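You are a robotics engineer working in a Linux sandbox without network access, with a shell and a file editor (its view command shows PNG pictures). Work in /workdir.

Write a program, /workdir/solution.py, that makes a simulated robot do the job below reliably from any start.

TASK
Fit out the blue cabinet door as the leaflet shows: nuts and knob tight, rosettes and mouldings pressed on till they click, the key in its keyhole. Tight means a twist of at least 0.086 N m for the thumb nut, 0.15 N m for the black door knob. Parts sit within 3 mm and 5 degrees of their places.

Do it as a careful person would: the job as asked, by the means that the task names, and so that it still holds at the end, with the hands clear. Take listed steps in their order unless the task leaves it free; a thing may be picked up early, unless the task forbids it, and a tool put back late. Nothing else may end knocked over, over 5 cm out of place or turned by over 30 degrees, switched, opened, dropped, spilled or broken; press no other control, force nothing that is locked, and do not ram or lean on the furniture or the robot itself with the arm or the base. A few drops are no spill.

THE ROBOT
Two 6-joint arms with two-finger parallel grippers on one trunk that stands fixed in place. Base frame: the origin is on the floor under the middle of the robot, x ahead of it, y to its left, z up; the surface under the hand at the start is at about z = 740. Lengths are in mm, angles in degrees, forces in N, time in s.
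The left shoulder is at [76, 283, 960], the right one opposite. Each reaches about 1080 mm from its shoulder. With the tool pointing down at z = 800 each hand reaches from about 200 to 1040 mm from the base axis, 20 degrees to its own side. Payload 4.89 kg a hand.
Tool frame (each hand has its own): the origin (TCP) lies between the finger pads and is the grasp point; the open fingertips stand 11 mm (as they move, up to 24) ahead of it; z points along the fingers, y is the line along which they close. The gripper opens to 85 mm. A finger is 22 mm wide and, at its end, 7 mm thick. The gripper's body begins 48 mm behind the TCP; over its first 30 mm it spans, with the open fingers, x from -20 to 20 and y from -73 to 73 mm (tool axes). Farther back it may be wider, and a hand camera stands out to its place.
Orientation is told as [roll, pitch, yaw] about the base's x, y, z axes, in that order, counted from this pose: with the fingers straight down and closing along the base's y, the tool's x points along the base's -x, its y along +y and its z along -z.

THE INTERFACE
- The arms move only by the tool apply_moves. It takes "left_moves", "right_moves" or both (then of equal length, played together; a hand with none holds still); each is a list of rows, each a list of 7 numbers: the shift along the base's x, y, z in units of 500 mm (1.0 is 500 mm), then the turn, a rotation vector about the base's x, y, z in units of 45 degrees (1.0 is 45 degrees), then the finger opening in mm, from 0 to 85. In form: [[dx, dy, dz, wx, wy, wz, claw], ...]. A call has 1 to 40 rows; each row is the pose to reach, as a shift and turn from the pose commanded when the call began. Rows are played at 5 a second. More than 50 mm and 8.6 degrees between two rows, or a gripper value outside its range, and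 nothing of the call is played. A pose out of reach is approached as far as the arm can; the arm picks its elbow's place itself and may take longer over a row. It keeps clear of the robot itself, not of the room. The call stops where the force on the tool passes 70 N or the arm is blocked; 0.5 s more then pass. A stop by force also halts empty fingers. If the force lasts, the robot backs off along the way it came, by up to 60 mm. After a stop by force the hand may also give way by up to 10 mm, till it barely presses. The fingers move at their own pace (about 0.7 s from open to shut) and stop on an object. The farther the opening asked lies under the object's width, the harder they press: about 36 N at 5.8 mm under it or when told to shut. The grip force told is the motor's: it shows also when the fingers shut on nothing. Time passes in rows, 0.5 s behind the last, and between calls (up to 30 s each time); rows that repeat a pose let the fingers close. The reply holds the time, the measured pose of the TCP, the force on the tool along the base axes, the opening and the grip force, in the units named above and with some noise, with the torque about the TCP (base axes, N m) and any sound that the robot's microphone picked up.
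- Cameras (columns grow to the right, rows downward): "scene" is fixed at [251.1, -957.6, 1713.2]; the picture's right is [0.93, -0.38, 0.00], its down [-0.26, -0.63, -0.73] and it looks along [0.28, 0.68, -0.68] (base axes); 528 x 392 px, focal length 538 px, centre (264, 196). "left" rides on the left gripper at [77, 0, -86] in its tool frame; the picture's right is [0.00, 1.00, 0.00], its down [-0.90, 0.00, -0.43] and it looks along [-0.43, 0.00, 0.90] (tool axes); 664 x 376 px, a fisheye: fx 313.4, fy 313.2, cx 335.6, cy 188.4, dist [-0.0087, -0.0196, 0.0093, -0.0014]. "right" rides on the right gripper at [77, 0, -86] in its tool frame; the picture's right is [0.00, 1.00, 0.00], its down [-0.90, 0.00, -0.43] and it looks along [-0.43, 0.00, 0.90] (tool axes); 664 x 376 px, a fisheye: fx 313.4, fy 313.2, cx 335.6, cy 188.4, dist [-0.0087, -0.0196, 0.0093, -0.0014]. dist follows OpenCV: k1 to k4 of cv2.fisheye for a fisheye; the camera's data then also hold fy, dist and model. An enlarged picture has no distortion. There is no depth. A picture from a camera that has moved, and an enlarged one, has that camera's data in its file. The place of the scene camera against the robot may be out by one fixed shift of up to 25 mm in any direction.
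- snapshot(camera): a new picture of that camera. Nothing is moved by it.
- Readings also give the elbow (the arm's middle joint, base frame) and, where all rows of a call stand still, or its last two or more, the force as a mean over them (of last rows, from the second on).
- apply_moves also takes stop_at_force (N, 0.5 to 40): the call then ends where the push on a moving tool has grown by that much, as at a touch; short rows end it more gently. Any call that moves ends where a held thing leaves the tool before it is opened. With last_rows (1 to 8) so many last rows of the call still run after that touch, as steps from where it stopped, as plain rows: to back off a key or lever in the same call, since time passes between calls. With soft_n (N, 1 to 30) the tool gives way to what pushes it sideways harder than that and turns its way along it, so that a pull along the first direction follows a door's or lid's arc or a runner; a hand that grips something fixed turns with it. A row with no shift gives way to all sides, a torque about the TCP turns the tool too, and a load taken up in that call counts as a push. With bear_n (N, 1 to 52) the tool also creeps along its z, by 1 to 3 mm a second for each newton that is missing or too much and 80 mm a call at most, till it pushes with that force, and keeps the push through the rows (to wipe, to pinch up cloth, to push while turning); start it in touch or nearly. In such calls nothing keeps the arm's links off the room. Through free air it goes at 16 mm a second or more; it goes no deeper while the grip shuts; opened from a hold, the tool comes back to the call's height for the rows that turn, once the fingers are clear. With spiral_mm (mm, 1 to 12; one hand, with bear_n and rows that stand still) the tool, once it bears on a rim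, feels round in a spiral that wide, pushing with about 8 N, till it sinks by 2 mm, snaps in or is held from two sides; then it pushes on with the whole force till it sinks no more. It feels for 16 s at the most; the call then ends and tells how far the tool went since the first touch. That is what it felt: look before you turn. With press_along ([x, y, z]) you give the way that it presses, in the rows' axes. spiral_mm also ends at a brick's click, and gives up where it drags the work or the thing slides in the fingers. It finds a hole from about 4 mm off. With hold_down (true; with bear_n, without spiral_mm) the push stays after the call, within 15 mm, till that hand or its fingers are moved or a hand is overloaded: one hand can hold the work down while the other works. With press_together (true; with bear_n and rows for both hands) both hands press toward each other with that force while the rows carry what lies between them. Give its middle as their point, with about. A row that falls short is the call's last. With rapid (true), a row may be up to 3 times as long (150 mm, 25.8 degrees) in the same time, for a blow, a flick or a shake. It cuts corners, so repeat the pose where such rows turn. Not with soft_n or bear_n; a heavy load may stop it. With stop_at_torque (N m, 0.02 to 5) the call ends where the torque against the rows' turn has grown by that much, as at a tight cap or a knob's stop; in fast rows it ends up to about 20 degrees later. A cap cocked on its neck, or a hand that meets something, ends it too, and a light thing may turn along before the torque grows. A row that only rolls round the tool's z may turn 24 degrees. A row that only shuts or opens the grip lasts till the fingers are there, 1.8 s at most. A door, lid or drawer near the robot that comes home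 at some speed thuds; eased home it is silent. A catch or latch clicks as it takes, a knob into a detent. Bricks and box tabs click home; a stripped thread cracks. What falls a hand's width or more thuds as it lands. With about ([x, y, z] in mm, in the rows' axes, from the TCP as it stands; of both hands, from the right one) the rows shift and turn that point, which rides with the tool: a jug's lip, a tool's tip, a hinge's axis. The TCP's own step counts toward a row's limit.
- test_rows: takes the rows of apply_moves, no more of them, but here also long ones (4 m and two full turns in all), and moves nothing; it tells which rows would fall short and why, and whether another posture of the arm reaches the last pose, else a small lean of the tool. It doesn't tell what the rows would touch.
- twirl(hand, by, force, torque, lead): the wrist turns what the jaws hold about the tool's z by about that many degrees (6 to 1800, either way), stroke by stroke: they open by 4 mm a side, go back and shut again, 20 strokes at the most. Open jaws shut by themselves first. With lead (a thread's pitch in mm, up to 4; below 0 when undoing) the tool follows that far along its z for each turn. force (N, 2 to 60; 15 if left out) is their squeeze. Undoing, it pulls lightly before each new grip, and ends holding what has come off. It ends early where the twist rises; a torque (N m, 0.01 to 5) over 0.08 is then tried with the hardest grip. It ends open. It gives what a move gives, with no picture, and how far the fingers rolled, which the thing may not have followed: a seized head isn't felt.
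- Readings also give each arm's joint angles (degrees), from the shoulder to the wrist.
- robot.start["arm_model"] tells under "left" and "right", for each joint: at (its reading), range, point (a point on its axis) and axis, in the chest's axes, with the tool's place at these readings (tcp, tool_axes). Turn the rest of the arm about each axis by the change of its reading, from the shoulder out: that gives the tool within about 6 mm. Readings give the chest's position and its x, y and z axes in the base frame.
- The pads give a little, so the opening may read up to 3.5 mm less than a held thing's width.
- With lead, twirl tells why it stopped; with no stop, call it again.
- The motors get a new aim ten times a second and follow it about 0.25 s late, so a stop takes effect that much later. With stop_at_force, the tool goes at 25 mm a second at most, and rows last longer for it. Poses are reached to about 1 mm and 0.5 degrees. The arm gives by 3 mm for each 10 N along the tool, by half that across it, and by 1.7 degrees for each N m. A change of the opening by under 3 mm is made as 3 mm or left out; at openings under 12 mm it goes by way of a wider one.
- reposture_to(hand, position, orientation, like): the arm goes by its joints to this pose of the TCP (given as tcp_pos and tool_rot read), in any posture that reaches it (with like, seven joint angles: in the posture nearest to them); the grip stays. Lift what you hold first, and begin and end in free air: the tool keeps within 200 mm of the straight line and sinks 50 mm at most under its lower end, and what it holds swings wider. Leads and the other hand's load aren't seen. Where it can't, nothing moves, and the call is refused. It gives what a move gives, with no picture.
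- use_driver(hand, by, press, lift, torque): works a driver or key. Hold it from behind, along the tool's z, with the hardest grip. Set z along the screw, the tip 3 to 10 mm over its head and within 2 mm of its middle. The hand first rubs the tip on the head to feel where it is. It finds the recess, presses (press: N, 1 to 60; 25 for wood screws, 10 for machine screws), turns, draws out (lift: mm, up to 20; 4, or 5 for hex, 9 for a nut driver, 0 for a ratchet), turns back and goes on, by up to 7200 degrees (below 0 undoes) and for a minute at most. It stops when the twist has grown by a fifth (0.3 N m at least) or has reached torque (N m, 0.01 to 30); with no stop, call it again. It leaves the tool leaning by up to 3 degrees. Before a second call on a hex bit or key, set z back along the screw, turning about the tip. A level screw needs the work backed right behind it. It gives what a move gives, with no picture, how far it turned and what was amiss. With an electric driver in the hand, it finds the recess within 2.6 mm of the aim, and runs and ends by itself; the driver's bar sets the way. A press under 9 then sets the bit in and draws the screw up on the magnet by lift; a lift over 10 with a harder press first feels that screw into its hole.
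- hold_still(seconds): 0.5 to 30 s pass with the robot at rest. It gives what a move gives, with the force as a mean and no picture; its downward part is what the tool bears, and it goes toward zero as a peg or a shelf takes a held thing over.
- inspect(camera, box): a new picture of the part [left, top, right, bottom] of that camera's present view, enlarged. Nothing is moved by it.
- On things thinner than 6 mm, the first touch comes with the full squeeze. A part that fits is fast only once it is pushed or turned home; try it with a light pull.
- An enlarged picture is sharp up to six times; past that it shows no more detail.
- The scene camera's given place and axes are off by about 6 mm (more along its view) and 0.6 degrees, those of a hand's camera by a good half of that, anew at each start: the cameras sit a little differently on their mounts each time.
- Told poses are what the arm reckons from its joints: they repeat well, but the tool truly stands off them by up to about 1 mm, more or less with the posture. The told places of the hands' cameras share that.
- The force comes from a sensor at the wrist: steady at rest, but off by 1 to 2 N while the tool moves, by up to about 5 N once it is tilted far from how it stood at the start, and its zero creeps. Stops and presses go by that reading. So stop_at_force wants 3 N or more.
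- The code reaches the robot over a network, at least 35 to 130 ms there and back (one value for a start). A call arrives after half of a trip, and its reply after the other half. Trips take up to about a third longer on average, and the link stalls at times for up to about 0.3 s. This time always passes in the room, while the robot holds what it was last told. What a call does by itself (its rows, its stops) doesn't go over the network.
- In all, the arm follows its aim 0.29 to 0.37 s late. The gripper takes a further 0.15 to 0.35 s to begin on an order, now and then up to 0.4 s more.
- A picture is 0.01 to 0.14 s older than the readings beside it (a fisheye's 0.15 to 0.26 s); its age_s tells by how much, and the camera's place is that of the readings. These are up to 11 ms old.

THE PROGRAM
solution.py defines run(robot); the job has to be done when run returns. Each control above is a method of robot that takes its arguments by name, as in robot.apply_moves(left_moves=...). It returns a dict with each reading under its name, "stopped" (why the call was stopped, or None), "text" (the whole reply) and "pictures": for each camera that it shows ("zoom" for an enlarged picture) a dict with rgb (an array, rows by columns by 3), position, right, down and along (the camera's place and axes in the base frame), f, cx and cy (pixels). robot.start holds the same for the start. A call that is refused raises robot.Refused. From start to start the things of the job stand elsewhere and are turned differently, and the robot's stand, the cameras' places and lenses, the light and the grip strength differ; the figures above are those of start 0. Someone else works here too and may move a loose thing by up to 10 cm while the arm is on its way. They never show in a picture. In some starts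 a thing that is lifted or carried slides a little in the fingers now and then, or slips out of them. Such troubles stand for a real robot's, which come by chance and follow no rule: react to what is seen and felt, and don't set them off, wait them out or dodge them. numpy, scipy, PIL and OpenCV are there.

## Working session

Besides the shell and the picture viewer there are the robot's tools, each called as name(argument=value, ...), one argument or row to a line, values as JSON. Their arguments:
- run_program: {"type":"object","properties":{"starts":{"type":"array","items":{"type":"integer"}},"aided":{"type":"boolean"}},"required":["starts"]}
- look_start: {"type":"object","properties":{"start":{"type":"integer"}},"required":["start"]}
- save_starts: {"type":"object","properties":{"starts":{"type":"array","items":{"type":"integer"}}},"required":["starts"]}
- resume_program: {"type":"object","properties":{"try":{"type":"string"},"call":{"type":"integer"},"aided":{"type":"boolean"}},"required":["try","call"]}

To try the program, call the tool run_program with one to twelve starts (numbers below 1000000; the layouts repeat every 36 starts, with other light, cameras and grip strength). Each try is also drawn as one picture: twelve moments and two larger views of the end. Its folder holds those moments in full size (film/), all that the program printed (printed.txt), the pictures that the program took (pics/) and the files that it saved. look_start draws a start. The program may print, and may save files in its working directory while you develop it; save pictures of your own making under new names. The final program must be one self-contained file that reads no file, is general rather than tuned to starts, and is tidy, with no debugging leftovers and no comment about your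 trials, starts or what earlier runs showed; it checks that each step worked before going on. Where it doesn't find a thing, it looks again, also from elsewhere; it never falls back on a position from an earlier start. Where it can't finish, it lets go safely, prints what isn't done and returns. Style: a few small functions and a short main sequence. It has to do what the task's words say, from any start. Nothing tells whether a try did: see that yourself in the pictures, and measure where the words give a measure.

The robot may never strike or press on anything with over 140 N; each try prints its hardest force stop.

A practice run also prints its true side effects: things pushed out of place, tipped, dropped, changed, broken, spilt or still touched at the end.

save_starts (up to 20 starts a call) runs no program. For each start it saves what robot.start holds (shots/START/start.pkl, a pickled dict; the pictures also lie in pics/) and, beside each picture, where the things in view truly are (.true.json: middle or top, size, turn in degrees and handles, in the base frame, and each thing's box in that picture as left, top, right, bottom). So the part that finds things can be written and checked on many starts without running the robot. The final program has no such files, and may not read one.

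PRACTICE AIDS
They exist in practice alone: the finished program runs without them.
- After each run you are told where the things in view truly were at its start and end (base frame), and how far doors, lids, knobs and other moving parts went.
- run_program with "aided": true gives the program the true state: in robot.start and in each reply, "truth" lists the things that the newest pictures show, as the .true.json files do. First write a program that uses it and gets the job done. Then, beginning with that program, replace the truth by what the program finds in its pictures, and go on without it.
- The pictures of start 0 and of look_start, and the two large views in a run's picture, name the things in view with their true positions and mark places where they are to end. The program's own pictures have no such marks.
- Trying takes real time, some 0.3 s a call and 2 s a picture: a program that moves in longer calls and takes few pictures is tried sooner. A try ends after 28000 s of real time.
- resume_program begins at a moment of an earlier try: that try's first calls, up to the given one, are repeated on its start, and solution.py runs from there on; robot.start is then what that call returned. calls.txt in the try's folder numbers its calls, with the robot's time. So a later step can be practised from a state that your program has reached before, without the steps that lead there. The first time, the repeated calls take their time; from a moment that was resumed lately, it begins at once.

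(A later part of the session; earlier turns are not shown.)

```bash
cd /workdir; cat src/g_bench.py
```

```text
# ---------------------------------------------------------------- what is where, and how to get there

CARRY = TABLE + 88  # a carried part's lowest point clears everything on the table and the door at this height
LOOKOUTS = [(-190, -60), (10, -60), (220, -60), (220, -320), (10, -320), (-190, -320),
            (-190, 170), (10, 170), (220, 170), (220, 410), (10, 410), (-190, 410)]
SPOTS = sorted(itertools.product(range(-300, 101, 25), range(-350, 351, 25)),
               key=lambda spot: np.hypot(spot[0] + 190, 0.6 * spot[1]))  # where parts may be put down
RELEASES = frames([(0, 0, 0, roll, pitch, 0) for roll, step in ((0, 2.5), (45, 15), (-45, 15))
                   for pitch in np.arange(-80, 81, step)])  # the hand's turns at which it may let go

# goal: the part's frame where it is to be let go.
Plan = namedtuple('Plan', 'ease part arm grip goal')


def hover(hands, bottoms):
    """The poses above some hand frames at which what reaches down to the bottoms is at the carrying height."""
    poses = poses_of(hands)
    poses[..., 2] += CARRY - bottoms
    return poses


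def solids(parts):
    return [(part.place, part.kind.solid) for part in parts]


def easiest(plans):
    return max((plan for plan in plans if plan and np.isfinite(plan.ease)), key=lambda plan: plan.ease, default=None)


def releases(take):
    """Ways to let a held part go over the origin, as (cost, frame, frame at rest). It should end the right way up
    or nearer to that, and fall little."""
    shape, balls = take.part.kind.shape, gripper(take.grip.opening)
    places = shape.stood(RELEASES @ inverse(take.grip.hand), 0)
    rests = shape.settled(places, 12)
    lift = np.maximum(0.6 - (apply(places @ take.grip.hand, balls[:, :3])[..., 2] - balls[:, 3]).min(1), 0)
    middles, ends = (apply(each, [shape.middle])[:, 0] for each in (places, rests))
    turn, tilt = (np.degrees(np.arccos(np.clip(cosine, -1, 1)))
                  for cosine in ((places[:, 2, :3] * rests[:, 2, :3]).sum(1), rests[:, 2, 2]))
    costs = middles[:, 2] - ends[:, 2] + 3 * lift + 0.2 * turn + np.where(tilt > 1, 90 + tilt / 3, 0) \
        + 10 * (RELEASES[:, 2, 1] != 0)
    for index in np.argsort(costs)[:3]:
        home = frame(*-ends[index, :2])
        yield costs[index], frame(z=lift[index]) @ home @ places[index], home @ rests[index]


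class Bench:
    def __init__(self, robot):
        self.arms = [Arm(robot, 'right'), Arm(robot, 'left')]
        self.door = rough_door([View(picture) for picture in robot.start['pictures'].values()])
        self.leaflet, self.fixtures = None, []
        self.stock = Counter(HOLDER if seat.kind is KEY else seat.kind for seat in SEATS)  # what should lie about
        self.seen, self.fitted, self.duds, self.last_seen = [], [], [], {}
        self.held = None  # the plan for the part that is in a hand
        self.setbacks = 0  # in the present step; the more there were, the more the plans vary

    def lookouts(self):
        return apply(self.door, [(x, y, 0) for x, y in LOOKOUTS])

    def loose(self, kind=None):
        """The parts that still lie about: of each kind the likeliest of those seen."""
        likeliest = sorted(self.seen, key=lambda part: (part.sure, part.quality), reverse=True)
        return [part for each in ([kind] if kind else self.stock)
                for part in [part for part in likeliest if part.kind is each][:self.stock[each]]]

    def furniture(self):
        if self.leaflet is None:
            return [(self.door, ROOM + DOOR + LEAFLET_AREA)]
        leaflet = [(self.leaflet @ place, prisms) for place, prisms in LEAFLET]
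        return [(self.door, ROOM + DOOR)] + leaflet + self.fixtures

    def known(self):
        """What is sure to be there, and may hide a part."""
        return [(self.door, DOOR[:6] + ROOM[3:])] + self.furniture()[1:] \
            + solids(self.fitted + [part for part in self.loose() if part.sure])

    def obstacles(self, arm, without=(), more=()):
        resting = [(frames(other.rest), [disc(100, -30, 330)]) for other in self.arms if other is not arm]
        parts = [part for part in [*self.loose(), *self.fitted, *more] if part not in without]
        return self.furniture() + [(np.eye(4), [TRUNK])] + resting + solids(parts)

    def is_dud(self, part):
        return any(dud.kind is part.kind and length(dud.middle - part.middle) < 12 for dud in self.duds)

    def note(self, view):
        """Brings the list of the parts that stand on the table up to date with a picture."""
        examined, others = ([part for part in self.seen if part.examined is flag] for flag in (True, False))
        for place, prisms in [(self.door, [prism]) for prism in DOOR[:6] + ROOM[3:]] + self.furniture()[1:] \
                + solids(self.fitted + examined):
            view.hide(apply(place, cloud(prisms, 10)))
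        fresh = [part for part in detect(view, self.door) if self.room(part, part.place[None], [])[0] > -4]
        fresh = best_apart([part for part in fresh if not self.is_dud(part)])
        near = min(1.5 * (view.eye[2] - TABLE), 360)
        for part in others:
            twin = next((other for other in fresh if part.matches(other)), None)
            if twin:
                fresh.remove(twin)
                part.place = twin.place if twin.quality > part.quality else part.place
                part.quality = max(part.quality, twin.quality)
            elif part.upright and length(part.at - view.eye) < near and refutes(view, part):
                part.quality, self.last_seen[part.kind] = 0, part.middle
        self.seen = examined + best_apart([part for part in others + fresh if part.quality > 0.42])

    def route(self, arm, target, opening, load):
        """Poses by way of which the arm gets to the target without touching anything."""
        start, target, obstacles = arm.pose, arm.unwound(target), self.obstacles(arm)
        allowed = np.minimum(arm.gaps([start, target], opening, obstacles, load).min(0) - 2, 3)
        hubs = apply(self.door, [(x, y, z) for x in (-220, -100, 20) for y in (-250, 0, 250) for z in (150, 270)])
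        ways = [[]] + [[np.r_[hub, start[3:]], np.r_[hub, target[3:]]] for hub in hubs]
        ways += [[np.r_[start[:3], 0, 0, start[5]], *way, np.r_[target[:3], 0, 0, target[5]]] for way in ways]
        ways += [[raised(start, up), *[raised(pose, up * (pose[2] < CARRY + 90)) for pose in way], raised(target, up)]
                 for way in ways for up in (50, 130)]
        ways = [arm.unwound([start, *way, target]) for way in ways]
        for way in sorted(ways, key=lambda way: length(np.diff(way[:, :3], axis=0)).sum() + 10 * len(way)):
            if all((arm.gaps(line(a, b, 25), opening, obstacles, load) > allowed).all() for a, b in zip(way, way[1:])):
                return way[1:]
        raise Trouble(f'the {arm.side} arm has no free way')

    def go(self, arm, target, claw=None, load=None):
        """Takes one arm to a pose in free air, after the other has gone to rest."""
        for other in self.arms:
            if other is not arm and not other.resting:
                for pose in self.route(other, other.rest, round(other.width), None):
                    other.reach(pose)
        for pose in self.route(arm, target, max(round(arm.width), claw or 0), load):
            arm.reach(pose, claw)

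    def arms_for(self, point):
        """Both arms, first the one on the point's side."""
        return self.arms if apply(inverse(self.door), [point])[0, 1] < 40 else self.arms[::-1]

    def look_at(self, point, height=310, yaw=0):
        """A picture of a point of the table, from above it or as near to that as either hand gets."""
        offsets = np.array([(x, y, 0) for x in range(-300, 101, 20) for y in range(-160, 161, 40)], float)
        ideal = frames(np.r_[point[:2], TABLE + height, 0, 0, yaw]) @ frame(-20)
        poses = poses_of(ideal) + np.c_[offsets, 0 * offsets][np.argsort(length(offsets), kind='stable')]
        for batch, arm in itertools.product(np.array_split(poses, 9), self.arms_for(point)):
            free = arm.gaps(batch, 85, self.obstacles(arm)).min(1) > 3
            if free.any():
                self.go(arm, batch[free.argmax()], 85)
                return arm.picture()
        raise Trouble('no place to look from')

    def look_round(self, point, radius):
        """Pictures of a ball round a point by one hand, from four directions that are free and far apart."""
        yaw, slant, far = np.array(list(itertools.product(range(0, 360, 20), (10, 24, 38, 48), (190, 240, 300)))).T
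        yaw = yaw + RANDOM.uniform(0, 20)
        sights = frames(np.c_[np.zeros((len(yaw), 4)), -slant, yaw])[:, :3, 2]
        eyes = np.c_[point + sights * (far + radius)[:, None], np.zeros((len(yaw), 2)), yaw]
        poses = poses_of(frames(eyes) @ frame(*-Arm.CAMERA[:3, 3]))
        clear = clearance(point + sights[:, None] * np.arange(15, 200, 8)[:, None], self.known()).min(1)
        options = [(arm, arm.gaps(poses, 85, self.obstacles(arm)).min(1) > 3) for arm in self.arms_for(point)]
        arm, free = options[int(options[1][1].sum() > 1.3 * options[0][1].sum())]
        if not free.any():
            return []
        merit = np.where(free, 3 * np.clip(clear, -5, 7) - far / 12 - 3 * np.maximum(slant - 38, 0), -np.inf)
        apart, picks = slant / 5, []
        while len(picks) < 4:
            picks.append((merit + apart).argmax())
            apart = np.degrees(np.arccos(np.clip(sights @ sights[picks].T, -1, 1))).min(1)
        views = []
        for pose in sorted(arm.unwound(poses[picks]), key=lambda pose: pose[5]):
            self.go(arm, pose, 85)
            views.append(arm.picture(point, radius))
        return views

    def ease(self, arm, hands, bottoms, opening, obstacles):
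        """How well the hand comes straight down to each frame, with a part that ends at the bottoms; or -inf."""
        low, high = poses_of(hands), hover(hands, bottoms)
        score, ok = np.full(len(hands), -np.inf), arm.links(hands)[2] > 0
        if ok.any():
            way = [low[ok] + share * (high - low)[ok] for share in (0, 0.3, 1)]
            gaps = np.min([arm.gaps(poses, opening, obstacles) for poses in way], 0)
            tight = (np.maximum(8 - gaps[:, 1:], 0) ** 2).sum(1) + 0.3 * np.maximum(40 - gaps[:, -1], 0)
            turned = 0.1 * np.abs(low[ok, 5]) + np.abs(low[ok, 4]) + low[ok, 4] ** 2 / 200
            score[ok] = np.where(gaps.min(1) > 0.4, -tight - turned, -np.inf)
        return score - RANDOM.uniform(0, 15 * self.setbacks, len(hands))

    def takes(self, part, grips, without=(), more=()):
        """The plans, as yet without a goal, by which either hand can take a part: the easiest first."""
        plans, skin = [], apply(part.place, part.kind.shape.skin[::10])
        if above := solids([*self.fitted, *more]):
            gaps = clearance(skin - np.arange(0, 50, 4)[:, None, None] * DOWN, above).min(1)
            if gaps.min() < min(gaps[0], 2) - 1:  # it lies under something
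                return []
        for arm, opening in itertools.product(self.arms, {grip.opening for grip in grips}):
            alike = [grip for grip in grips if grip.opening == opening]
            scores = self.ease(arm, part.place @ np.array([grip.hand for grip in alike]), part.bottom, opening,
                               self.obstacles(arm, [part, *without], more))
            plans += [Plan(score - grip.flaw, part, arm, grip, None) for score, grip in zip(scores, alike)]
        return sorted((plan for plan in plans if np.isfinite(plan.ease)), key=lambda plan: -plan.ease)

    def direct(self, part, seat):
        """The easiest plan that takes a part straight to its seat, or None."""
        kind, plans = part.kind, []
        takes = self.takes(part, kind.grips((0,) if kind in THREADS or kind in PUSHES else LEANS))
        if kind is KEY:
            takes = takes if part.place[2, 2] > 0.95 else self.takes(part, pinches(part))
        for arm in self.arms:
            own = [take for take in takes if take.arm is arm][:(400 if kind is KEY else 24) if kind.period else 1]
            goals = [arm.door @ seat.place @ frame(yaw=yaw) for yaw in range(0, 360, kind.period or 15)]
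            ways = [take._replace(goal=goal) for take in own for goal in goals]
            if ways:
                scores = self.ease(arm, np.array([way.goal @ way.grip.hand for way in ways]), goals[0][2, 3],
                                   max(take.grip.opening for take in own), self.obstacles(arm, [part]))
                plans += [way._replace(ease=way.ease + score) for way, score in zip(ways, scores)]
        return easiest(plans)

    def awkward(self):
        """The loose parts that have fallen over, and those that the fittings before them will cover or hem in."""
        kinds = [seat.kind for seat in SEATS]
        for part in (part for part in self.loose() if part.kind not in (KEY, HOLDER)):
            earlier = [Part(seat.kind, self.door @ seat.place) for seat in SEATS[:kinds.index(part.kind)]]
            gone = [other for other in self.loose() if other.kind in kinds[:len(earlier)]]
            x, y, _ = np.abs(apply(inverse(self.door), [part.at])[0])
            if not part.upright or (PANEL in kinds[:len(earlier)] if x < 51 and y < 89 else
                                    x < 220 and y < 220 and not self.takes(part, part.kind.grips(), gone, earlier)):
                yield part

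    def room(self, part, places, neighbours):
        """How far the part would be from the furniture and the neighbours in each of these frames on the table."""
        others = solids(other for other in neighbours if other is not part)
        skin = part.kind.shape.skin
        return clearance(apply(places, skin[::len(skin) // 150]),
                         [(self.door, ROOM[1:] + DOOR)] + self.furniture()[1:] + others).min(1)

    def aside(self, takes):
        """A plan, from one of these, that puts the part on a free spot of the table, as upright as can be; or None."""
        groups = {}
        for take in takes:  # by arm and turn of the hand
            groups.setdefault((take.arm, *np.rint(take.grip.hand[:3, :3].ravel() * 20)), []).append(take)
        choice = [take for alike in groups.values() for take in alike[:4] + alike[4::12]]
        ways = [(cost - 0.15 * take.ease, take, *places) for take in choice for cost, *places in releases(take)]
        spots = self.door @ frames([(x, y, TABLE - DOOR_TOP, 0, 0, yaw) for x, y in SPOTS for yaw in range(0, 360, 30)])
        free = None
        for _, take, place, rest in sorted(ways, key=lambda way: way[0])[:60]:
            part, arm = take.part, take.arm
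            if free is None:
                free = spots[self.room(part, spots @ rest, self.loose()) > 25]
                free = free[length(free[:, :2, 3] - part.middle[:2]) > 20][:360]
            goals = free[self.room(part, free @ rest, self.loose()) > 25] @ place
            if part.kind is KEY:  # lying crosswise, it can be taken by a hand that leans far
                goals = goals[np.abs(goals[:, 0, 2]) < 0.3]
            scores = self.ease(arm, goals @ take.grip.hand, TABLE, take.grip.opening, self.obstacles(arm, [part]))
            if np.isfinite(scores).any():
                return take._replace(goal=goals[(scores - 0.1 * np.arange(len(scores))).argmax()])
        return None

    def press(self, part, shifts, leans=(0,)):
        """The easiest plan that sets the shut fingers on the part's top and goes with it by these shifts, or None."""
        skin = apply(part.place, part.kind.shape.skin)
        top = np.r_[part.middle[:2], skin[length((skin - part.middle)[:, :2]) < 9, 2].max()] + shifts[0]
        tips = np.array([frame(*top, yaw, lean) @ frame(-11 * np.sign(lean), 0, fingertip(0))
                         for yaw in range(0, 360, 15) for lean in leans])
        plans = []
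        for arm in self.arms:
            obstacles = self.obstacles(arm, [part])
            scores = np.min([self.ease(arm, frame(*shift - shifts[0]) @ tips, part.bottom, 0, obstacles)
                             for shift in shifts], 0)
            grip = Grip(inverse(part.place) @ tips[scores.argmax()], 0, 0)
            plans.append(Plan(scores.max(), part, arm, grip, frame(*shifts[-1] - shifts[0]) @ part.place))
        return easiest(plans)

    def drag(self, part):
        """A plan that slides a part, under the shut fingers, to where they can get round it, or None."""
        grips = pinches(part)
        grips = grips[::len(grips) // 200 + 1]
        distances = sorted((15, 30, 50, 75, 105, 140), key=lambda far: abs(far - 25 - 20 * self.setbacks))
        for far, angle in itertools.product(distances, np.radians(range(0, 360, 30))):
            along = np.array([np.cos(angle), np.sin(angle), 0])
            way = np.array([frame(*step * along) @ part.place for step in np.linspace(0, far, 8)])
            room = self.room(part, way, self.loose())
            if room.min() < min(room[0] - 0.5, 4):
                continue
            ends = self.takes(Part(part.kind, way[-1]), grips, [part])
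            behind = np.array([-5, far / 2 - 5, far - 5])[:, None] * along  # sliding fingers then hook on a crest
            plan = ends and ends[0].ease > -150 and self.press(part, behind, (0, -20, -35, -45, 20, 35, 45))
            if plan:
                return plan
        return None
```

```bash
cd /workdir; cat src/h_job.py
```

```text
# ---------------------------------------------------------------- looking

def door_views(bench, arm):
    """Pictures of the door from different places and turns of one hand."""
    heading, views = np.degrees(arm.heading(bench.door[:3, 3])), []
    spots = [(-140, 0, 228, 0), (-30, 110 * arm.sign, 228, 0), (-30, -110 * arm.sign, 228, 0)]
    for x, y, z, yaw in spots + [(0, 0, 158, heading + turn) for turn in (-115, 0, 115)]:
        bench.go(arm, np.r_[bench.door[:3, 3] + (x, y, z), 0, 0, yaw], 85)
        views.append(arm.picture())
    return views


def hide_door(views, door):
    for view, prism in itertools.product(views, DOOR[:6]):
        view.hide(apply(door, cloud([prism], 10)))


def find_door(bench, arm):
    """Finds the door as this hand has it, the error of its camera, and the table's hue in it."""
    for _ in range(3):
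        views = door_views(bench, arm)
        arm.door, arm.camera_error, share = calibrate(views, rough_door(views[:3]))
        bench.door = arm.door
        if share > 0.4:
            hide_door(views, arm.door)
            arm.table_hue = np.median(np.vstack([table_hues(view, arm.door) for view in views]), 0)
            return
    raise Lost('the door was not found')


def survey(bench):
    """Finds the door, the leaflet and the loose parts, which all stand upright at first."""
    for arm in bench.arms:
        arm.reach(arm.rest)
    for arm in bench.arms:
        find_door(bench, arm)
    views = [bench.look_at(spot) for spot in bench.lookouts()]
    hide_door(views, bench.door)
    bench.leaflet = find_leaflet([view for view, (x, _) in zip(views, LOOKOUTS) if x > 200], bench.door)
    while views:
        bench.note(views.pop(0))
    for side in (1, -1):  # the door's window is deep, so the camera has to be right over it
        bench.note(bench.look_at(apply(bench.door, [(0, 47 * side, 0)])[0], 200, 90 * side))
    for part in bench.loose():
        part.sure = part.quality > 0.6


def scan_round(bench, kind, point, radius, count):
    """Looks round a point. Returns the pictures, and so many rough frames for a part of this kind within the radius."""
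    known = bench.known()
    scans = [Scan(view, kind, point, known) for view in bench.look_round(point, radius + kind.shape.radius)]
    return scans, likely_places(scans, scatter(kind.shape, point, radius, bench.door), known, count) if scans else []


def examine(bench, part):
    """Finds out from close by how a part lies. Returns whether it is there."""
    bench.seen = [other for other in bench.seen if other is not part]
    kind, bench.last_seen[part.kind] = part.kind, part.middle
    scans, places = scan_round(bench, kind, part.middle, 15 + kind.shape.radius / 4, 1)
    place, score = best_place(scans, places) if len(places) else (None, 0)
    if score < 0.35:
        bench.duds.append(part)
        return False
    place = bit_first(scans, place) if kind is KEY and place[2, 2] > 0.9 else steadied(kind.shape, place)
    found = Part(kind, place, score, sure=True, examined=True)
    bench.seen = [other for other in bench.seen if other.sure or clearance([other.middle], solids([found]))[0] > 8]
    bench.seen.append(found)
    return True


def search(bench, kind):
    """Looks over the bench patch by patch, outward from where a missing part was last, till it shows."""
    near = bench.last_seen.get(kind, bench.door[:3, 3])
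    for shift in (0, 90):
        steps = sorted(itertools.product(range(shift - 900, 901, 180), repeat=2), key=lambda step: np.hypot(*step))
        for spot in np.r_[near[:2], TABLE + 25] + np.c_[steps, np.zeros(len(steps))]:
            if distance(WORK_AREA, apply(inverse(bench.door), [spot]))[0] < 60:
                scans, places = scan_round(bench, kind, spot, 100, 4)
                likely = [Part(kind, place) for place in places if scores(scans, place[None], 1)[0] > 0.24]
                if any(examine(bench, part) for part in likely if not bench.is_dud(part)):
                    return
        bench.duds.clear()
    raise Lost(f'a {kind.name} was not found')


def aim(bench, plan, opening):
    """Brings the hand over a part and measures it. Returns whether it still lies as planned."""
    arm, part, before = plan.arm, plan.part, plan.part.place
    above = hover(before @ plan.grip.hand, part.bottom)
    bench.go(arm, above, 85 if arm.gaps(above, 85, bench.obstacles(arm)).min() > 3 else opening)
    view = arm.picture()
    if part.examined:
        part.sure = scores([Scan(view, part.kind, part.middle, bench.known()[:1])], before[None], 3)[0] > 0.08
    close = measure(view, part.kind, before) if part.upright else Part(part.kind, before)
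    bench.note(view)
    if not part.sure or part not in bench.loose():
        return False
    if close.quality > 0.35:
        part.place = close.place
    return length(part.at - before[:3, 3]) < 4 and abs(poses_of(inverse(before) @ part.place)[5]) < 5


# ---------------------------------------------------------------- handling

def descend(arm, pose, opening):
    """Comes down on a pose in stages, which evens out the joints' friction, and stops at anything in the way."""
    arm.stay(opening, rows=1)
    arm.reach(raised(pose, 50))
    arm.reach(raised(pose, 16), stop_at_force=8)
    if arm.move(pose, step=3, stop_at_force=6) and arm.pose[2] > pose[2] + 2.5:
        raise Trouble(f'something is in the way of the {arm.side} hand')


def lower(arm, pose, free):
    """Lowers the hand, through the last free mm gently, till it touches. Returns how far over the pose it is then."""
    arm.reach(raised(pose, free + 12), stop_at_force=8)
    arm.reach(raised(pose, free + 3), step=3, stop_at_force=8)
    arm.move(raised(pose, -3), step=1.2, stop_at_force=3)
    return arm.pose[2] - pose[2]


def lift(arm):
    arm.move(raised(arm.pose, max(CARRY + 30 - arm.pose[2], 10)), step=25)


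def let_go(arm, opening):
    """Opens the fingers, draws them back if they lean, and lifts them."""
    arm.stay(opening)
    if frames(arm.pose)[2, 2] < 0.98:
        arm.move(poses_of(frames(arm.pose) @ frame(z=20)), step=10)
    lift(arm)


def holds(plan):
    return abs(plan.arm.width - plan.grip.width) < 2.5 + 0.1 * plan.grip.width


def check_grip(plan):
    if not holds(plan):
        raise Trouble(f'the {plan.part.kind.name} is not in the fingers as it should be')


def take(bench, plan):
    """Grips and lifts a part. Returns the plan with the grip as it came out."""
    part, arm, grip = plan.part, plan.arm, plan.grip
    bench.seen.remove(part)
    bench.duds.clear()
    bench.last_seen[part.kind] = part.middle
    descend(arm, poses_of(part.place @ grip.hand), grip.opening)
    arm.stay(0)
    check_grip(plan)
    miss = apply(inverse(part.place @ grip.hand), [arm.pose[:3]])[0]
    bench.held = plan = plan._replace(grip=grip._replace(hand=grip.hand @ frame(miss[0], 0, miss[2])))
    arm.reach(hover(frames(arm.pose), part.bottom), step=25)
    return plan


def carry(bench, plan, height):
    """Brings the held part to a height over its goal."""
    kind, arm, hand = plan.part.kind, plan.arm, plan.grip.hand
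    load = apply(inverse(hand), cloud(kind.solid, 12))
    bench.go(arm, hover(plan.goal @ hand, kind.shape.bottom(plan.goal)), load=load)
    arm.reach(raised(poses_of(plan.goal @ hand), height))
    check_grip(plan)


def release(bench):
    let_go(bench.held.arm, bench.held.grip.opening)
    bench.held = None


def put_down(bench, plan):
    carry(bench, plan, 35)
    lower(plan.arm, poses_of(plan.goal @ plan.grip.hand), 6)
    release(bench)
    bench.seen.append(Part(plan.part.kind, plan.part.kind.shape.settled(plan.goal[None])[0], 1, examined=True))


def drag(bench, plan):
    arm, part, pose = plan.arm, plan.part, poses_of(plan.part.place @ plan.grip.hand)
    bench.seen.remove(part)
    bench.last_seen[part.kind] = Part(part.kind, plan.goal).middle
    arm.stay(0)
    arm.reach(raised(pose, 45))
    lower(arm, pose, 8)
    way = line(arm.aim, arm.aim + np.r_[plan.goal[:3, 3] - part.at, 0, 0, 0], 5)
    arm.play([arm.aim] * 4 + list(way), bear_n=6, press_along=[0, 0, -1])
    let_go(arm, 0)
    bench.setbacks += 0.5


def make_reachable(bench, parts):
    """Moves one of these parts, or else a part that hems it in, a step toward where it can go to its seat."""
    neighbours = [other for other in bench.loose() if other not in parts and other.kind is not HOLDER
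                  and clearance(apply(other.place, other.kind.shape.skin), solids(parts)).min() < 20]
    for part in parts + neighbours:
        if plan := bench.aside(bench.takes(part, pinches(part))):
            if aim(bench, plan, plan.grip.opening):
                put_down(bench, take(bench, plan))
            return
    for part in parts:
        if plan := bench.drag(part):
            if aim(bench, plan, 0):
                drag(bench, plan)
            return
    parts[0].sure = False
    raise Trouble(f'a {parts[0].kind.name} cannot be reached')


def recover(bench):
    """After some trouble: puts down a part that is still held, and frees the hands."""
    plan = bench.held
    if plan and holds(plan):
        lift(plan.arm)
        put_down(bench, bench.aside([plan]) or plan._replace(goal=plan.part.place))
    elif plan:
        bench.last_seen[plan.part.kind] = plan.arm.pose[:3]
    bench.held = None
    for arm in bench.arms:
        if arm.pose[2] < CARRY + 20:
            let_go(arm, arm.claw or min(arm.width + 6, 85))


# ---------------------------------------------------------------- fitting

def line_up(bench, plan):
    """The pose that seats the held part, from one picture that shows both it and the door."""
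    arm, grip = plan.arm, plan.grip.hand
    view, hand = arm.picture(), frames(arm.pose)
    held = Part(plan.part.kind, hand @ inverse(grip))
    if held.kind is HINGE:
        held = measure(view, HINGE, held.place, 3)
        if held.quality < 0.35:
            raise Trouble('the hinge has moved in the fingers')
        grip = inverse(held.place) @ hand
    for part in [held, *bench.fitted]:
        view.hide(apply(part.place, cloud(part.kind.solid, 12)))
    return poses_of(door_shift(view, arm.door) @ plan.goal @ grip)


def set_on(plan, pose, seat):
    """Lowers the held part over its studs or into its hole, feeling round for them if need be."""
    arm = plan.arm
    if lower(arm, pose, seat.entry) > seat.rest + 1.7 and seat.kind is KEY:  # it may only have brushed the rim
        arm.move(raised(pose, -3), step=1.2, stop_at_force=4)
    if arm.pose[2] - pose[2] > seat.rest + 1.7 and seat.kind is not HINGE:
        arm.stay(rows=5, bear_n=7, press_along=[0, 0, -1], spiral_mm=4)
    check_grip(plan)
    if arm.pose[2] - pose[2] > seat.rest + 3.2:
        raise Trouble(f'the {seat.kind.name} does not go on')
    if seat.kind is KEY:  # it tips toward its bit when let go, unless it already stands against that side of the hole
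        arm.move(arm.aim + np.r_[3 * plan.goal[:3, 0], 0, 0, 0], step=0.6, stop_at_force=3)


def screw_down(arm, kind, pose, least):
    """Twirls a part till it is tight, which it can't be before the least turn. Returns whether it came tight.

    The fingers keep their height, clear of the hinge, as it runs down in them.
    """
    turned = 0
    for _ in range(8):
        stop = arm.call('twirl', hand=arm.side, by=1800, force=15, torque=THREADS[kind], lead=0.1) or ''
        turned += sum(map(float, re.findall(r'fingers rolled: *(-?[\d.]+)', arm.reply['text'])))
        if 'rose to the torque' in stop and turned > least:
            arm.call('twirl', hand=arm.side, by=30, force=15, torque=1.45 * THREADS[kind])  # a last nip, for a margin
            return True
        if stop:  # a twist that comes early is a finger that touches below; else the fingers have slipped off above
            pose = raised(pose, 0.8 if 'twist' in stop else -0.8)
        pose[5] = arm.pose[5]
        arm.stay(kind.width + 8)
        arm.play([raised(pose, 4), raised(pose, 4), raised(pose, 2), pose])
    return False


def press_home(bench, part, force):
    """Presses on the middle of a part with the shut fingers. Returns whether it clicked."""
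    plan = bench.press(part, np.zeros((1, 3)))
    if plan is None:
        return False
    arm, clicks, hand = plan.arm, plan.arm.clicks, part.place @ plan.grip.hand
    bench.go(arm, hover(hand, part.bottom), 0)
    lower(arm, poses_of(hand), 4)
    arm.stay(rows=10, bear_n=force)
    let_go(arm, 0)
    return arm.clicks > clicks


def install(bench, plan, seat):
    """Takes a part to its seat and makes it fast. Returns whether it was felt or heard to go home; if not, or if it
    is the key, which may lean, it is left to be examined."""
    kind, arm, clicks = seat.kind, plan.arm, plan.arm.clicks
    plan = take(bench, plan)
    carry(bench, plan, seat.entry + 20)
    pose = line_up(bench, plan)
    set_on(plan, pose, seat)
    home = screw_down(arm, kind, raised(pose, seat.rest), 1800) if kind in THREADS else kind is not KEY
    if kind in PUSHES and abs(plan.grip.hand[0, 3]) < 20:
        arm.stay(rows=10, bear_n=PUSHES[kind])
    release(bench)
    if kind in PUSHES:
        home = arm.clicks > clicks or press_home(bench, Part(kind, plan.goal), PUSHES[kind])
    if not home:
        bench.seen.append(Part(kind, plan.goal, 1, examined=True))
        bench.setbacks += 0.5
    return home


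def on_seat(bench, part, seat):
    x, y, z, roll, pitch, yaw = poses_of(inverse(bench.door @ seat.place) @ part.place)
    slant = 3.5 + bench.setbacks if seat.kind is KEY else 8
    return np.hypot(x, y) < 3 and z < seat.rest + 2.5 and np.hypot(roll, pitch) < slant \
        and abs(wrap(yaw, seat.kind.period or 1)) < 5


def make_fast(bench, part, seat):
    """Presses or screws home a part that was found resting on its seat."""
    kind, part.place = part.kind, bench.door @ seat.place
    if kind in PUSHES and not press_home(bench, part, PUSHES[kind] + 15):
        print(f'Not sure: a {kind.name} was pressed on, but no click was heard')
    if kind in THREADS:
        part.place = part.place @ frame(z=seat.rest)
        plan = easiest(bench.takes(part, kind.grips()))
        if plan is None:
            raise Lost(f'a {kind.name} cannot be reached to tighten it')
        hand = plan.arm.door @ seat.place @ frame(z=seat.rest) @ plan.grip.hand
        bench.go(plan.arm, hover(hand, part.bottom), plan.grip.opening)
        descend(plan.arm, poses_of(hand), plan.grip.opening)
        tight = screw_down(plan.arm, kind, poses_of(hand), -1)
        let_go(plan.arm, plan.grip.opening)
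        if not tight:
            raise Lost(f'a {kind.name} does not come tight')
    bench.seen.remove(part)


def advance(bench, seat):
    """Does the next thing that a step of the leaflet needs. Returns whether the step is done."""
    parts = bench.loose(seat.kind)
    if doubtful := [part for part in bench.loose() if not part.sure]:
        examine(bench, doubtful[0])
    elif missing := [kind for kind, count in bench.stock.items() if len(bench.loose(kind)) < count]:
        search(bench, missing[0])
    elif seated := [part for part in parts if on_seat(bench, part, seat)]:
        make_fast(bench, seated[0], seat)
        return True
    elif awkward := next(bench.awkward(), None):
        make_reachable(bench, [awkward])
    elif plan := easiest([bench.direct(part, seat) for part in parts]):
        return aim(bench, plan, plan.grip.opening) and install(bench, plan, seat)
    else:
        make_reachable(bench, parts)
    return False


def turn_to_key(bench):
    """From here on the key is a part of its own, to be examined in its holder."""
    for holder in bench.loose(HOLDER):
        bench.fixtures.append((holder.place, [WOOD_BLOCK]))
        bench.seen = [Part(KEY, holder.place @ KEY_TIP, 1, examined=True)]
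    bench.stock = Counter([KEY])


def fit(bench, seat):
    """One step of the leaflet, taken up again after any trouble."""
    bench.setbacks, troubled = 0, False
    while bench.setbacks < 12:
        try:
            if troubled:
                recover(bench)
            troubled = False
            if any(advance(bench, seat) for _ in range(20)):
                bench.stock[seat.kind] -= 1
                bench.fitted.append(Part(seat.kind, bench.door @ seat.place))
                return
            bench.setbacks += 4
        except (Trouble, ValueError) as trouble:  # the latter from a picture that nothing can be fitted to
            print(trouble)
            bench.setbacks, troubled = bench.setbacks + 1, True
    raise Lost(f'a {seat.kind.name} could not be fitted')


def withdraw(bench):
    try:
        recover(bench)
        for arm in bench.arms:
            bench.go(arm, arm.rest)
    except Trouble as trouble:
        print(trouble)


def run(robot):
    bench = Bench(robot)
    try:
        survey(bench)
        for seat in SEATS:
            if seat.kind is KEY:
                turn_to_key(bench)
            fit(bench, seat)
    except (Lost, Trouble) as trouble:
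        print(f'Stopped: {trouble}. Not fitted:', ', '.join(seat.kind.name for seat in SEATS[len(bench.fitted):]))
    withdraw(bench)
```

```bash
cd /workdir; for f in k7 b2 x6 x11 t drop dropkey fast log calls chk; do echo "#### $f"; cat dev/$f.py; done
```

```text
#### k7
from b2 import *
rng=np.random.default_rng(int(sys.argv[1]))
for run in sys.argv[2:]:
  b,l,L=bench_at(run,10**6); b.fitted=[Part(s.kind,b.door@s.place) for s in SEATS[:17]]; b.stock=Counter([KEY]); seat=SEATS[-1]
  print(run,poses_of(b.door).round())
  for i in range(6):
    while True:
        x,y=rng.uniform(-300,200),rng.uniform(-400,400); s=1 if i%2 else -1
        pl=KEY.shape.settled((b.door@frame(x,y,0,rng.uniform(0,360))@frame(roll=90*s))[None]); pl=KEY.shape.stood(pl,TABLE)[0]
        part=Part(KEY,pl,0.9,True,True)
        if b.room(part,pl[None],[])[0]>3: break
    msg=f'  face {s} at {x:.0f} {y:.0f} '; t=time.time()
    for k in range(4):
        b.seen=[part]; p=b.direct(part,seat)
        if p:
            h=poses_of(part.place@p.grip.hand); g=poses_of(p.goal@p.grip.hand)
            msg+=f'direct {p.arm.side[0]} ease {p.ease:.0f} w {p.grip.width:.1f} lean {h[4]:.0f} goal {g[3:].round()} tip {apply(p.grip.hand,[[0,0,-fingertip(p.grip.width)]])[0].round()}'; break
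        p=b.aside(b.takes(part,pinches(part)))
        if not p: msg+='NO ASIDE'; break
        part=Part(KEY,KEY.shape.stood(KEY.shape.settled(p.goal[None]),TABLE)[0],0.9,True,True); msg+=f'aside(w {p.grip.width:.0f} face {part.place[2,1]:.0f}) '
    print(msg,'%.0fs'%(time.time()-t),flush=True)
#### b2
from b1 import *
def bench_at(run,n):
    L=load(run); l=[l for l in L if l['n']<=n][-1]
    b=Bench.__new__(Bench); b.arms=[Arm(R,'right'),Arm(R,'left')]
    for a in b.arms: a.door=[x for x in L if x['side']==a.side and x['door'] is not None][-1]['door']
    b.door,b.leaflet,b.fixtures=b.arms[1].door,l['leaflet'],[]
    b.fitted=[Part(K[k],p) for k,p in l['fitted']]
    b.stock=Counter(HOLDER if seat.kind is KEY else seat.kind for seat in SEATS[len(b.fitted):]) if len(b.fitted)<17 else Counter([KEY])
    b.seen=[Part(K[k],p,q,s,s and not Part(K[k],p).upright) for k,p,q,s in l['seen']]
    b.duds,b.last_seen,b.held,b.setbacks=[],{},None,0
    return b,l,L
#### x6
from v import *
from g1 import G,zoom
TH=pickle.load(open('TH.pkl','rb'))
def views_of(g,ls):
    out=[]
    for l in ls:
        v=vw(l); v.table_hue=TH[g['s']][l['side']]; out.append(v)
    return out
def known(g):
    l=g['round'][0]; c=np.array(g['truth']['centre'])
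    parts=[(p,K[k].solid) for k,p in l['fitted'] if p[0,3]<1500]+[(p,(HOLDER if k=='key' else K[k]).solid) for k,p,q in l['seen'] if length(p[:2,3]-c[:2])>10 and q>0.55 and k!='key']
    return [(l['door'],DOOR[:6])]+[(l['leaflet']@p,pr) for p,pr in LEAFLET]+parts
if __name__=='__main__':
    res={}
    for n in eval(sys.argv[1]):
        g=G[n]; t=time.time(); kind=K[g['kind']]; tr=g['truth']; door=g['round'][0]['door']; ob=known(g)
        point=np.array(tr['centre'])+RANDOM.normal(0,3,3)
        scans=[Scan(v,kind,point,ob) for v in views_of(g,g['round'])]; t1=time.time()
        place,s=best_place(scans,likely_places(scans,scatter(kind.shape,point,15+kind.shape.radius/4,door),ob,1)); res[n]=place
        e=apply(place,[(kind.shape.hull.max(0)+kind.shape.hull.min(0))/2])[0]-tr['centre']; tilt=np.degrees(np.arccos(place[2,2]))
        bad=length(e)>3 or abs(tilt-tr['tilt'])>6
        print(n,g['kind'][-8:],np.round(e,1),round(tilt),tr['tilt'],'%.2f'%s,'%.0fs'%(time.time()-t),'BAD' if bad else '')
        pickle.dump(place,open(f'drops/p{n}.pkl','wb'))
#### x11
from v import *
from g3 import over
def redo(run,n,kind,point,reps=3,hue=None):
    L=load(run); R=[l for l in L if l['n']<=n and 'look_round' in l['tag']][-4:]
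    l=R[0]; point=np.array(point,float)
    ob=[(l['door'],DOOR[:6])]+[(l['leaflet']@p,pr) for p,pr in LEAFLET]+[(p,K[k].solid) for k,p in l['fitted']]+[(p,K[k].solid) for k,p,q,s in l['seen'] if s and length(p[:2,3]-point[:2])>10]
    vs=[vw(x) for x in R]
    for v,x in zip(vs,R): v.table_hue=x.get('hue',np.median(table_hues(v,l['door']),0))
    scans=[Scan(v,kind,point,ob) for v in vs]; r=15+kind.shape.radius/4; ims=[]
    for _ in range(reps):
        t=time.time(); pl=likely_places(scans,scatter(kind.shape,point,r,l['door']),ob,1)
        p,s=best_place(scans,pl); print(poses_of(p),Part(kind,p).middle,'%.2f %.0fs'%(s,time.time()-t))
    mont([over(v,kind,p,kind.shape.radius+8) for v in vs],4,(380,380))
    return scans,p
if __name__=='__main__':
    scans,p=redo(sys.argv[1],int(sys.argv[2]),K[sys.argv[3]],eval(sys.argv[4]))
#### t
import sys, pickle, glob, time
sys.path.insert(0,'/workdir'); sys.path.insert(0,'/workdir/dev')
import numpy as np, cv2
np.set_printoptions(suppress=True, precision=2, linewidth=170)
exec(''.join(open(f).read() for f in sorted(glob.glob('/workdir/src/[a-z]_*.py'))))
from mont import mont
def load(run):
    L=pickle.load(open(f'/workdir/runs/{run}/log.pkl','rb'))
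    fs=sorted(glob.glob(f'/workdir/runs/{run}/pics/*_zoom.png'),key=lambda f:int(f.split('/')[-1].split('_')[0]))
    for l,f in zip(L,fs): l['file']=f
    return L
def rgb_of(l):
    r=l['pic']['rgb']
    if r is None: return cv2.imread(l['file'])[...,::-1].copy()
    return r if r.ndim==3 else cv2.imdecode(r,1)
def vw(l, error=None): return View({**l['pic'],'rgb':rgb_of(l)}, l['error'] if error is None else error, frames(l['pose']), l['width'])
def dots(im, px, c=(255,0,255)):
    for u,v in px:
        if 0<=u<im.shape[1]-1 and 0<=v<im.shape[0]-1: im[int(round(v)),int(round(u))]=c
S11=[0,1,3,4,5,6,7,8,10,13,16,19]
def load11(s):
    C=pickle.load(open('/workdir/dev/cal011.pkl','rb')); L=load(f'011_start{s}')
    for l in L: l['door'],l['error']=C[s,l['side']]
    return L
TRUTH=pickle.load(open('/workdir/dev/truth.pkl','rb'))
#### drop


_carry, _rng = carry, []
def carry(bench, plan, height):
    if not _rng: _rng.append(np.random.default_rng(int(abs(plan.part.at[0] * 1000))))
    rng, arm, kind = _rng[0], plan.arm, plan.part.kind
    if _sys._getframe(1).f_code.co_name != 'install' or rng.random() > {NUT: 0.08, ROSETTE: 0.1, KEY: 0.65}.get(kind, 0.2) * (0.3 if bench.setbacks else 1):
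        return _carry(bench, plan, height)
    hand = plan.grip.hand
    target = bench.route(arm, hover(plan.goal @ hand, kind.shape.bottom(plan.goal)), round(arm.width), apply(inverse(hand), cloud(kind.solid, 12)))[0]
    way = line(arm.aim, target, 44)[:20]
    k = rng.integers(0, max(len(way) - 1, 1)); way = way[:k + 3]
    way[:, 3] += np.minimum(np.arange(len(way)) + 1, 3) * rng.uniform(-4, 4)
    here, ahead = frames(arm.aim), frames(way)
    turns = Rotation.from_matrix(ahead[:, :3, :3] @ here[:3, :3].T).as_rotvec(degrees=True)
    rows = np.c_[(ahead[:, :3, 3] - here[:3, 3]) / 500, turns / 45, np.where(np.arange(len(way)) >= k, plan.grip.width + 12, 0)]
    arm.call('apply_moves', **{arm.side + '_moves': rows.tolist()}, rapid=True)
    arm.stay(plan.grip.width + 12)
    arm.stay(0)
    raise Trouble(f'INJECTED drop of {kind.name} at {arm.pose[:3].round()}')
#### dropkey


_carry, _rng = carry, []
def carry(bench, plan, height):
    if not _rng: _rng.append(np.random.default_rng(int(abs(plan.part.at[0] * 1000))))
    rng, arm, kind = _rng[0], plan.arm, plan.part.kind
    if _sys._getframe(1).f_code.co_name != 'install' or rng.random() > {KEY: 0.8}.get(kind, 0) * (0 if bench.setbacks else 1):
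        return _carry(bench, plan, height)
    hand = plan.grip.hand
    target = bench.route(arm, hover(plan.goal @ hand, kind.shape.bottom(plan.goal)), round(arm.width), apply(inverse(hand), cloud(kind.solid, 12)))[0]
    way = line(arm.aim, target, 44)[:20]
    k = rng.integers(0, max(len(way) - 1, 1)); way = way[:k + 3]
    way[:, 3] += np.minimum(np.arange(len(way)) + 1, 3) * rng.uniform(-4, 4)
    here, ahead = frames(arm.aim), frames(way)
    turns = Rotation.from_matrix(ahead[:, :3, :3] @ here[:3, :3].T).as_rotvec(degrees=True)
    rows = np.c_[(ahead[:, :3, 3] - here[:3, 3]) / 500, turns / 45, np.where(np.arange(len(way)) >= k, plan.grip.width + 12, 0)]
    arm.call('apply_moves', **{arm.side + '_moves': rows.tolist()}, rapid=True)
    arm.stay(plan.grip.width + 12)
    arm.stay(0)
    raise Trouble(f'INJECTED drop of {kind.name} at {arm.pose[:3].round()}')
#### fast


def screw_down(arm, kind, pose, least):
    return True
#### log


# ---- dev only
import pickle as _pk, traceback as _tb, sys as _sys, builtins as _bi
_LOG, _CALLS, _LAST = [], [], {'t': 0, 'n': 0}
def _stack():
    f, names = _sys._getframe(2), []
    while f and f.f_code.co_name != '_run' and len(names) < 12:
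        if f.f_code.co_name == 'run': break
        names.append(f.f_code.co_name); f = f.f_back
    return '/'.join(n for n in names[::-1] if n not in ('call', 'play', 'move', 'reach', '_logged', '<listcomp>') and n[0] != '_')
def print(*a):
    with open('told.txt', 'a') as f: _bi.print(f"[{_LAST['n']} {_LAST['t']:.0f}s]", *[str(x)[:130] for x in a], file=f)
class _Spy:
    def __init__(s, robot): s._r = robot; s.start = robot.start; s.Refused = robot.Refused; s.n = 0
    def __getattr__(s, name):
        def call(**k):
            r = getattr(s._r, name)(**k); s.n += 1; _LAST['reply'] = r; _LAST['n'] = s.n
            if 'time_s' in r:
                _LAST['t'] = r['time_s']
                side = k.get('hand') or ('left' if 'left_moves' in k else 'right')
                _CALLS.append(dict(n=s.n, t=r['time_s'], name=name, side=side, where=_stack(), opts={a: b for a, b in k.items() if 'moves' not in a}, stop=r['stopped'],
                    pose=np.r_[r[side + '_tcp_pos'], r[side + '_tool_rot']], w=r[side + '_grip_width'], F=r[side + '_contact_force'], M=r[side + '_moment'], step=len(_LAST['bench'].fitted) if 'bench' in _LAST else 0, plan=(lambda p: p and (p.part.kind.name, p.part.place, p.grip.hand, p.goal, p.grip.width))(_loc('plan')),
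                    extra=[l for l in r['text'].split('\n') if not l.startswith(('left_', 'right_', 'chest', 'time_s', 'left joints', 'right joints', 'stopped in', 'stops so'))]))
            return r
        return call
_init = Bench.__init__
def _init2(self, robot): _init(self, robot); _LAST['bench'] = self
Bench.__init__ = _init2
def _loc(name):
    f = _sys._getframe(2)
    while f:
        if name in f.f_locals: return f.f_locals[name]
        f = f.f_back
_picture = Arm.picture
def _logged(self, *a, **k):
    v = _picture(self, *a, **k); r = _LAST['reply']; b = _LAST.get('bench'); plan = _loc('plan'); grip = plan and plan.grip.hand; pose = _loc('pose')
    p = dict(r['pictures']['zoom']); p['rgb'] = None
    _LOG.append(dict(pic=p, error=self.camera_error, hue=self.table_hue, pose=self.pose, width=self.width, side=self.side, door=self.door, truth=r.get('truth'), t=_LAST.get('t'), n=_LAST['n'], tag=_stack(),
        leaflet=b and b.leaflet, step=b and len(b.fitted), seen=b and [(q.kind.name, q.place, q.quality, q.sure) for q in b.seen], fitted=b and [(q.kind.name, q.place) for q in b.fitted],
        plan=plan and (plan.part.kind.name, plan.part.place, plan.grip.hand, plan.goal), grip=grip, target=pose))
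    return v
Arm.picture = _logged
_survey = survey
def survey(bench):
    _survey(bench)
    print('survey', ' '.join(f'{p.kind.name[:2]}{p.quality:.2f}' for p in bench.loose())[:125], '|', ' '.join(f'{p.kind.name[:2]}{p.quality:.2f}' for p in bench.seen if p not in bench.loose()))
_examine = examine
def examine(bench, part):
    found = _examine(bench, part); p = found and bench.seen[-1]
    print('examine', part.kind.name, np.round(part.middle), found and (np.round(p.middle, 1), 'tilt %.0f q %.2f' % (np.degrees(np.arccos(min(p.place[2, 2], 1))), p.quality)))
    if part.kind is KEY and _LOG[-1]['truth']: print('  truth', [(t['centre'], t['tilt'], t['yaw']) for t in _LOG[-1]['truth'] if t['name'] == 'cabinet key'])
    return found
def _told(f):
    def told(bench, thing, *a):
        print(f.__name__, getattr(thing, 'name', None) or thing.part.kind.name)
        return f(bench, thing, *a)
    told.__name__ = '_told'
    return told
search, put_down, drag = _told(search), _told(put_down), _told(drag)
_run = run
def run(robot):
    try:
        _run(_Spy(robot))
    except Exception:
        _bi.print('CRASH', _tb.format_exc()[-700:])
    finally:
        _pk.dump(_LOG, open('log.pkl', 'wb')); _pk.dump(_CALLS, open('calls.pkl', 'wb'))
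        import resource; u = resource.getrusage(resource.RUSAGE_SELF); _bi.print('fitted', len(_LAST['bench'].fitted), 'MB', u.ru_maxrss // 1024, 'cpu', round(u.ru_utime))
#### calls
import pickle,sys,numpy as np
np.set_printoptions(suppress=True, precision=1, linewidth=200)
def calls(run): return pickle.load(open(f'/workdir/runs/{run}/calls.pkl','rb'))
def show(c): print(c['n'],f"{c['t']:.0f}s",c['side'][0],c['where'][-34:],' '.join(f'{x:.1f}' for x in c['pose']),'w',c['w'],'F',' '.join(f'{x:.0f}' for x in c['F']),(c['stop'] or '').replace('stopped in row','r').replace('the force on the tool changed by as much as was asked','TOUCH').split('; the commanded')[0][:110],[e[:90] for e in c['extra']] or '')
if __name__=='__main__':
    for c in calls(sys.argv[1]):
        if eval(sys.argv[2],dict(c)): show(c)
#### chk
import sys,glob,cv2,numpy as np
from calls import calls
from mont import mont
runs=sorted(glob.glob(f'/workdir/runs/{sys.argv[1]}_start*'),key=lambda r:int(r.split('start')[-1]))
ims=[]
for r in runs:
    n=r.split('/')[-1]
    try:
        C=calls(n)
        snaps=[c['step'] for c in C if any('snap' in e for e in c['extra'])]
        tw=[(c['step'],'T' if 'rose to the torque' in (c['stop'] or '') else (c['stop'] or '-')[:12]) for c in C if c['name']=='twirl']
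        other={e[:60] for c in C for e in c['extra'] if 'sound' in e.lower() or 'heard' in e.lower()}
        print(n,'clicks',snaps,'tight',[s for s,t in tw if t=='T'],'odd',[x for x in tw if x[1] not in 'T-'],'maxF',max(np.abs(c['F']).max() for c in C if 'F' in c), other if len(sys.argv)>2 else '')
    except FileNotFoundError: pass
    im=cv2.imread(sorted(glob.glob(r+'/film/*.png'))[-1])[...,::-1]
    b=(im[...,2].astype(int)-im[...,0]>45); b[300:]=0; b[:110]=0; b[:,450:]=0; b[:,:150]=0
    y,x=np.median(np.argwhere(b),0).astype(int)
    ims.append(cv2.resize(im[y-60:y+60,x-75:x+75],None,fx=2.6,fy=2.6,interpolation=cv2.INTER_CUBIC))
mont(ims,4,(390,312),labels=[r.split('start')[-1] for r in runs])
```

```bash
cd /workdir/dev; export OMP_NUM_THREADS=1; (timeout 500 python k7.py 0 031_start46 2>&1 | cut -c1-250) ; python calls.py 031_start81 "795<n<825" | cut -c1-260
```

```text
031_start46 [620.  11. 772.   0.   0.   0.]
  face -1 at -292 251 aside(w 58 face -1) aside(w 14 face -1) aside(w 14 face -1) aside(w 14 face -1)  7s
  face 1 at 3 184 direct l ease -160 w 24.0 lean -40 goal [ 2. 54.  3.] tip [-0.  4. 40.] 0s
  face -1 at 168 253 aside(w 14 face -1) aside(w 14 face -1) aside(w 14 face -1) aside(w 14 face -1)  7s
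  face 1 at 129 -373 aside(w 14 face 1) aside(w 14 face 1) aside(w 14 face 1) aside(w 14 face 1)  7s
  face -1 at -212 291 direct r ease -156 w 24.0 lean 50 goal [  1. -43.  -2.] tip [-0. -6. 39.] 0s
  face 1 at -150 -62 aside(w 58 face 1) aside(w 14 face 1) aside(w 14 face 1) aside(w 14 face 1)  7s
796 2332s r fit/<genexpr>/advance/aim/go 833.6 -317.8 853.6 0.2 -0.1 -1.8 w 85.0 F 1 0 1  
797 2332s r <genexpr>/advance/aim/picture/stay 833.4 -317.5 853.7 0.0 -0.2 -1.8 w 85.0 F 0 0 1  
799 2335s r /advance/install/take/descend/stay 833.6 -317.6 853.7 0.1 -0.2 -1.8 w 23.8 F 0 1 0  
800 2336s r expr>/advance/install/take/descend 834.5 -317.0 815.9 0.2 0.2 -2.3 w 23.8 F 0 0 1  
801 2338s r expr>/advance/install/take/descend 834.5 -317.0 782.1 0.2 0.1 -2.3 w 23.8 F 0 0 1  
802 2340s r expr>/advance/install/take/descend 834.3 -317.3 766.2 0.0 -0.3 -1.8 w 23.8 F -0 0 1  
803 2341s r genexpr>/advance/install/take/stay 834.3 -317.3 766.2 0.1 -0.3 -1.8 w 17.9 F 0 0 1  
804 2343s r fit/<genexpr>/advance/install/take 834.0 -317.2 854.1 0.1 -0.3 -1.8 w 17.9 F 0 0 -0  
805 2346s r pr>/advance/install/carry/carry/go 732.6 -40.4 854.0 0.0 0.4 -89.7 w 17.9 F 0 0 0  
806 2347s r nexpr>/advance/install/carry/carry 733.0 -40.1 826.2 -0.2 -0.1 -90.1 w 17.9 F 0 -0 1  
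807 2348s r vance/install/line_up/picture/stay 733.3 -40.1 826.1 -0.2 -0.1 -90.1 w 17.9 F 0 0 1  
809 2349s r expr>/advance/install/set_on/lower 733.5 -40.0 817.9 -0.2 -0.1 -90.1 w 17.9 F 0 0 1  
810 2350s r expr>/advance/install/set_on/lower 733.3 -40.0 809.5 -0.2 -0.1 -90.1 w 17.9 F 0 0 1  
811 2352s r expr>/advance/install/set_on/lower 733.6 -39.9 803.8 -0.1 -0.1 -90.0 w 17.9 F 0 0 1 r 8 (right hand): TOUCH 
812 2370s r nexpr>/advance/install/set_on/stay 733.6 -38.9 798.3 1.0 -0.2 -87.5 w 18.7 F 13 4 4  ['the right tool went since the first touch: [-0.5, 0.8, -1.2]']
813 2373s r fit/<genexpr>/advance/install/stay 733.6 -39.4 796.0 1.3 0.2 -87.3 w 18.7 F 4 -1 34  ['heard: snap']
814 2375s r dvance/install/release/let_go/stay 733.7 -39.4 796.0 1.1 0.1 -87.9 w 24.2 F 0 0 1  
815 2377s r dvance/install/release/let_go/lift 729.4 -39.5 839.5 0.5 -0.1 -85.9 w 24.2 F 0 0 0  ['heard: pop']
816 2379s r fit/<genexpr>/advance/aim/go 433.4 -301.2 853.7 0.1 0.2 -69.3 w 85.0 F 0 0 0  
817 2380s r <genexpr>/advance/aim/picture/stay 433.5 -301.1 853.7 -0.2 0.1 -69.3 w 85.0 F 0 0 1  
819 2382s r /advance/install/take/descend/stay 433.5 -301.1 853.7 -0.1 0.1 -69.3 w 24.6 F 0 0 0  
820 2383s r expr>/advance/install/take/descend 433.7 -301.3 816.5 -0.2 0.0 -68.8 w 24.6 F 0 0 1  
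821 2385s r expr>/advance/install/take/descend 434.2 -300.7 782.2 -0.1 -0.1 -68.8 w 24.6 F -0 0 1  
822 2387s r expr>/advance/install/take/descend 434.4 -300.8 765.6 -0.1 -0.1 -68.8 w 24.6 F 0 0 1  
823 2389s r genexpr>/advance/install/take/stay 434.4 -300.8 765.6 -0.1 -0.1 -68.8 w 17.9 F 0 0 1  
824 2390s r fit/<genexpr>/advance/install/take 434.1 -300.8 853.7 -0.1 0.0 -68.8 w 17.9 F -0 0 0  
```

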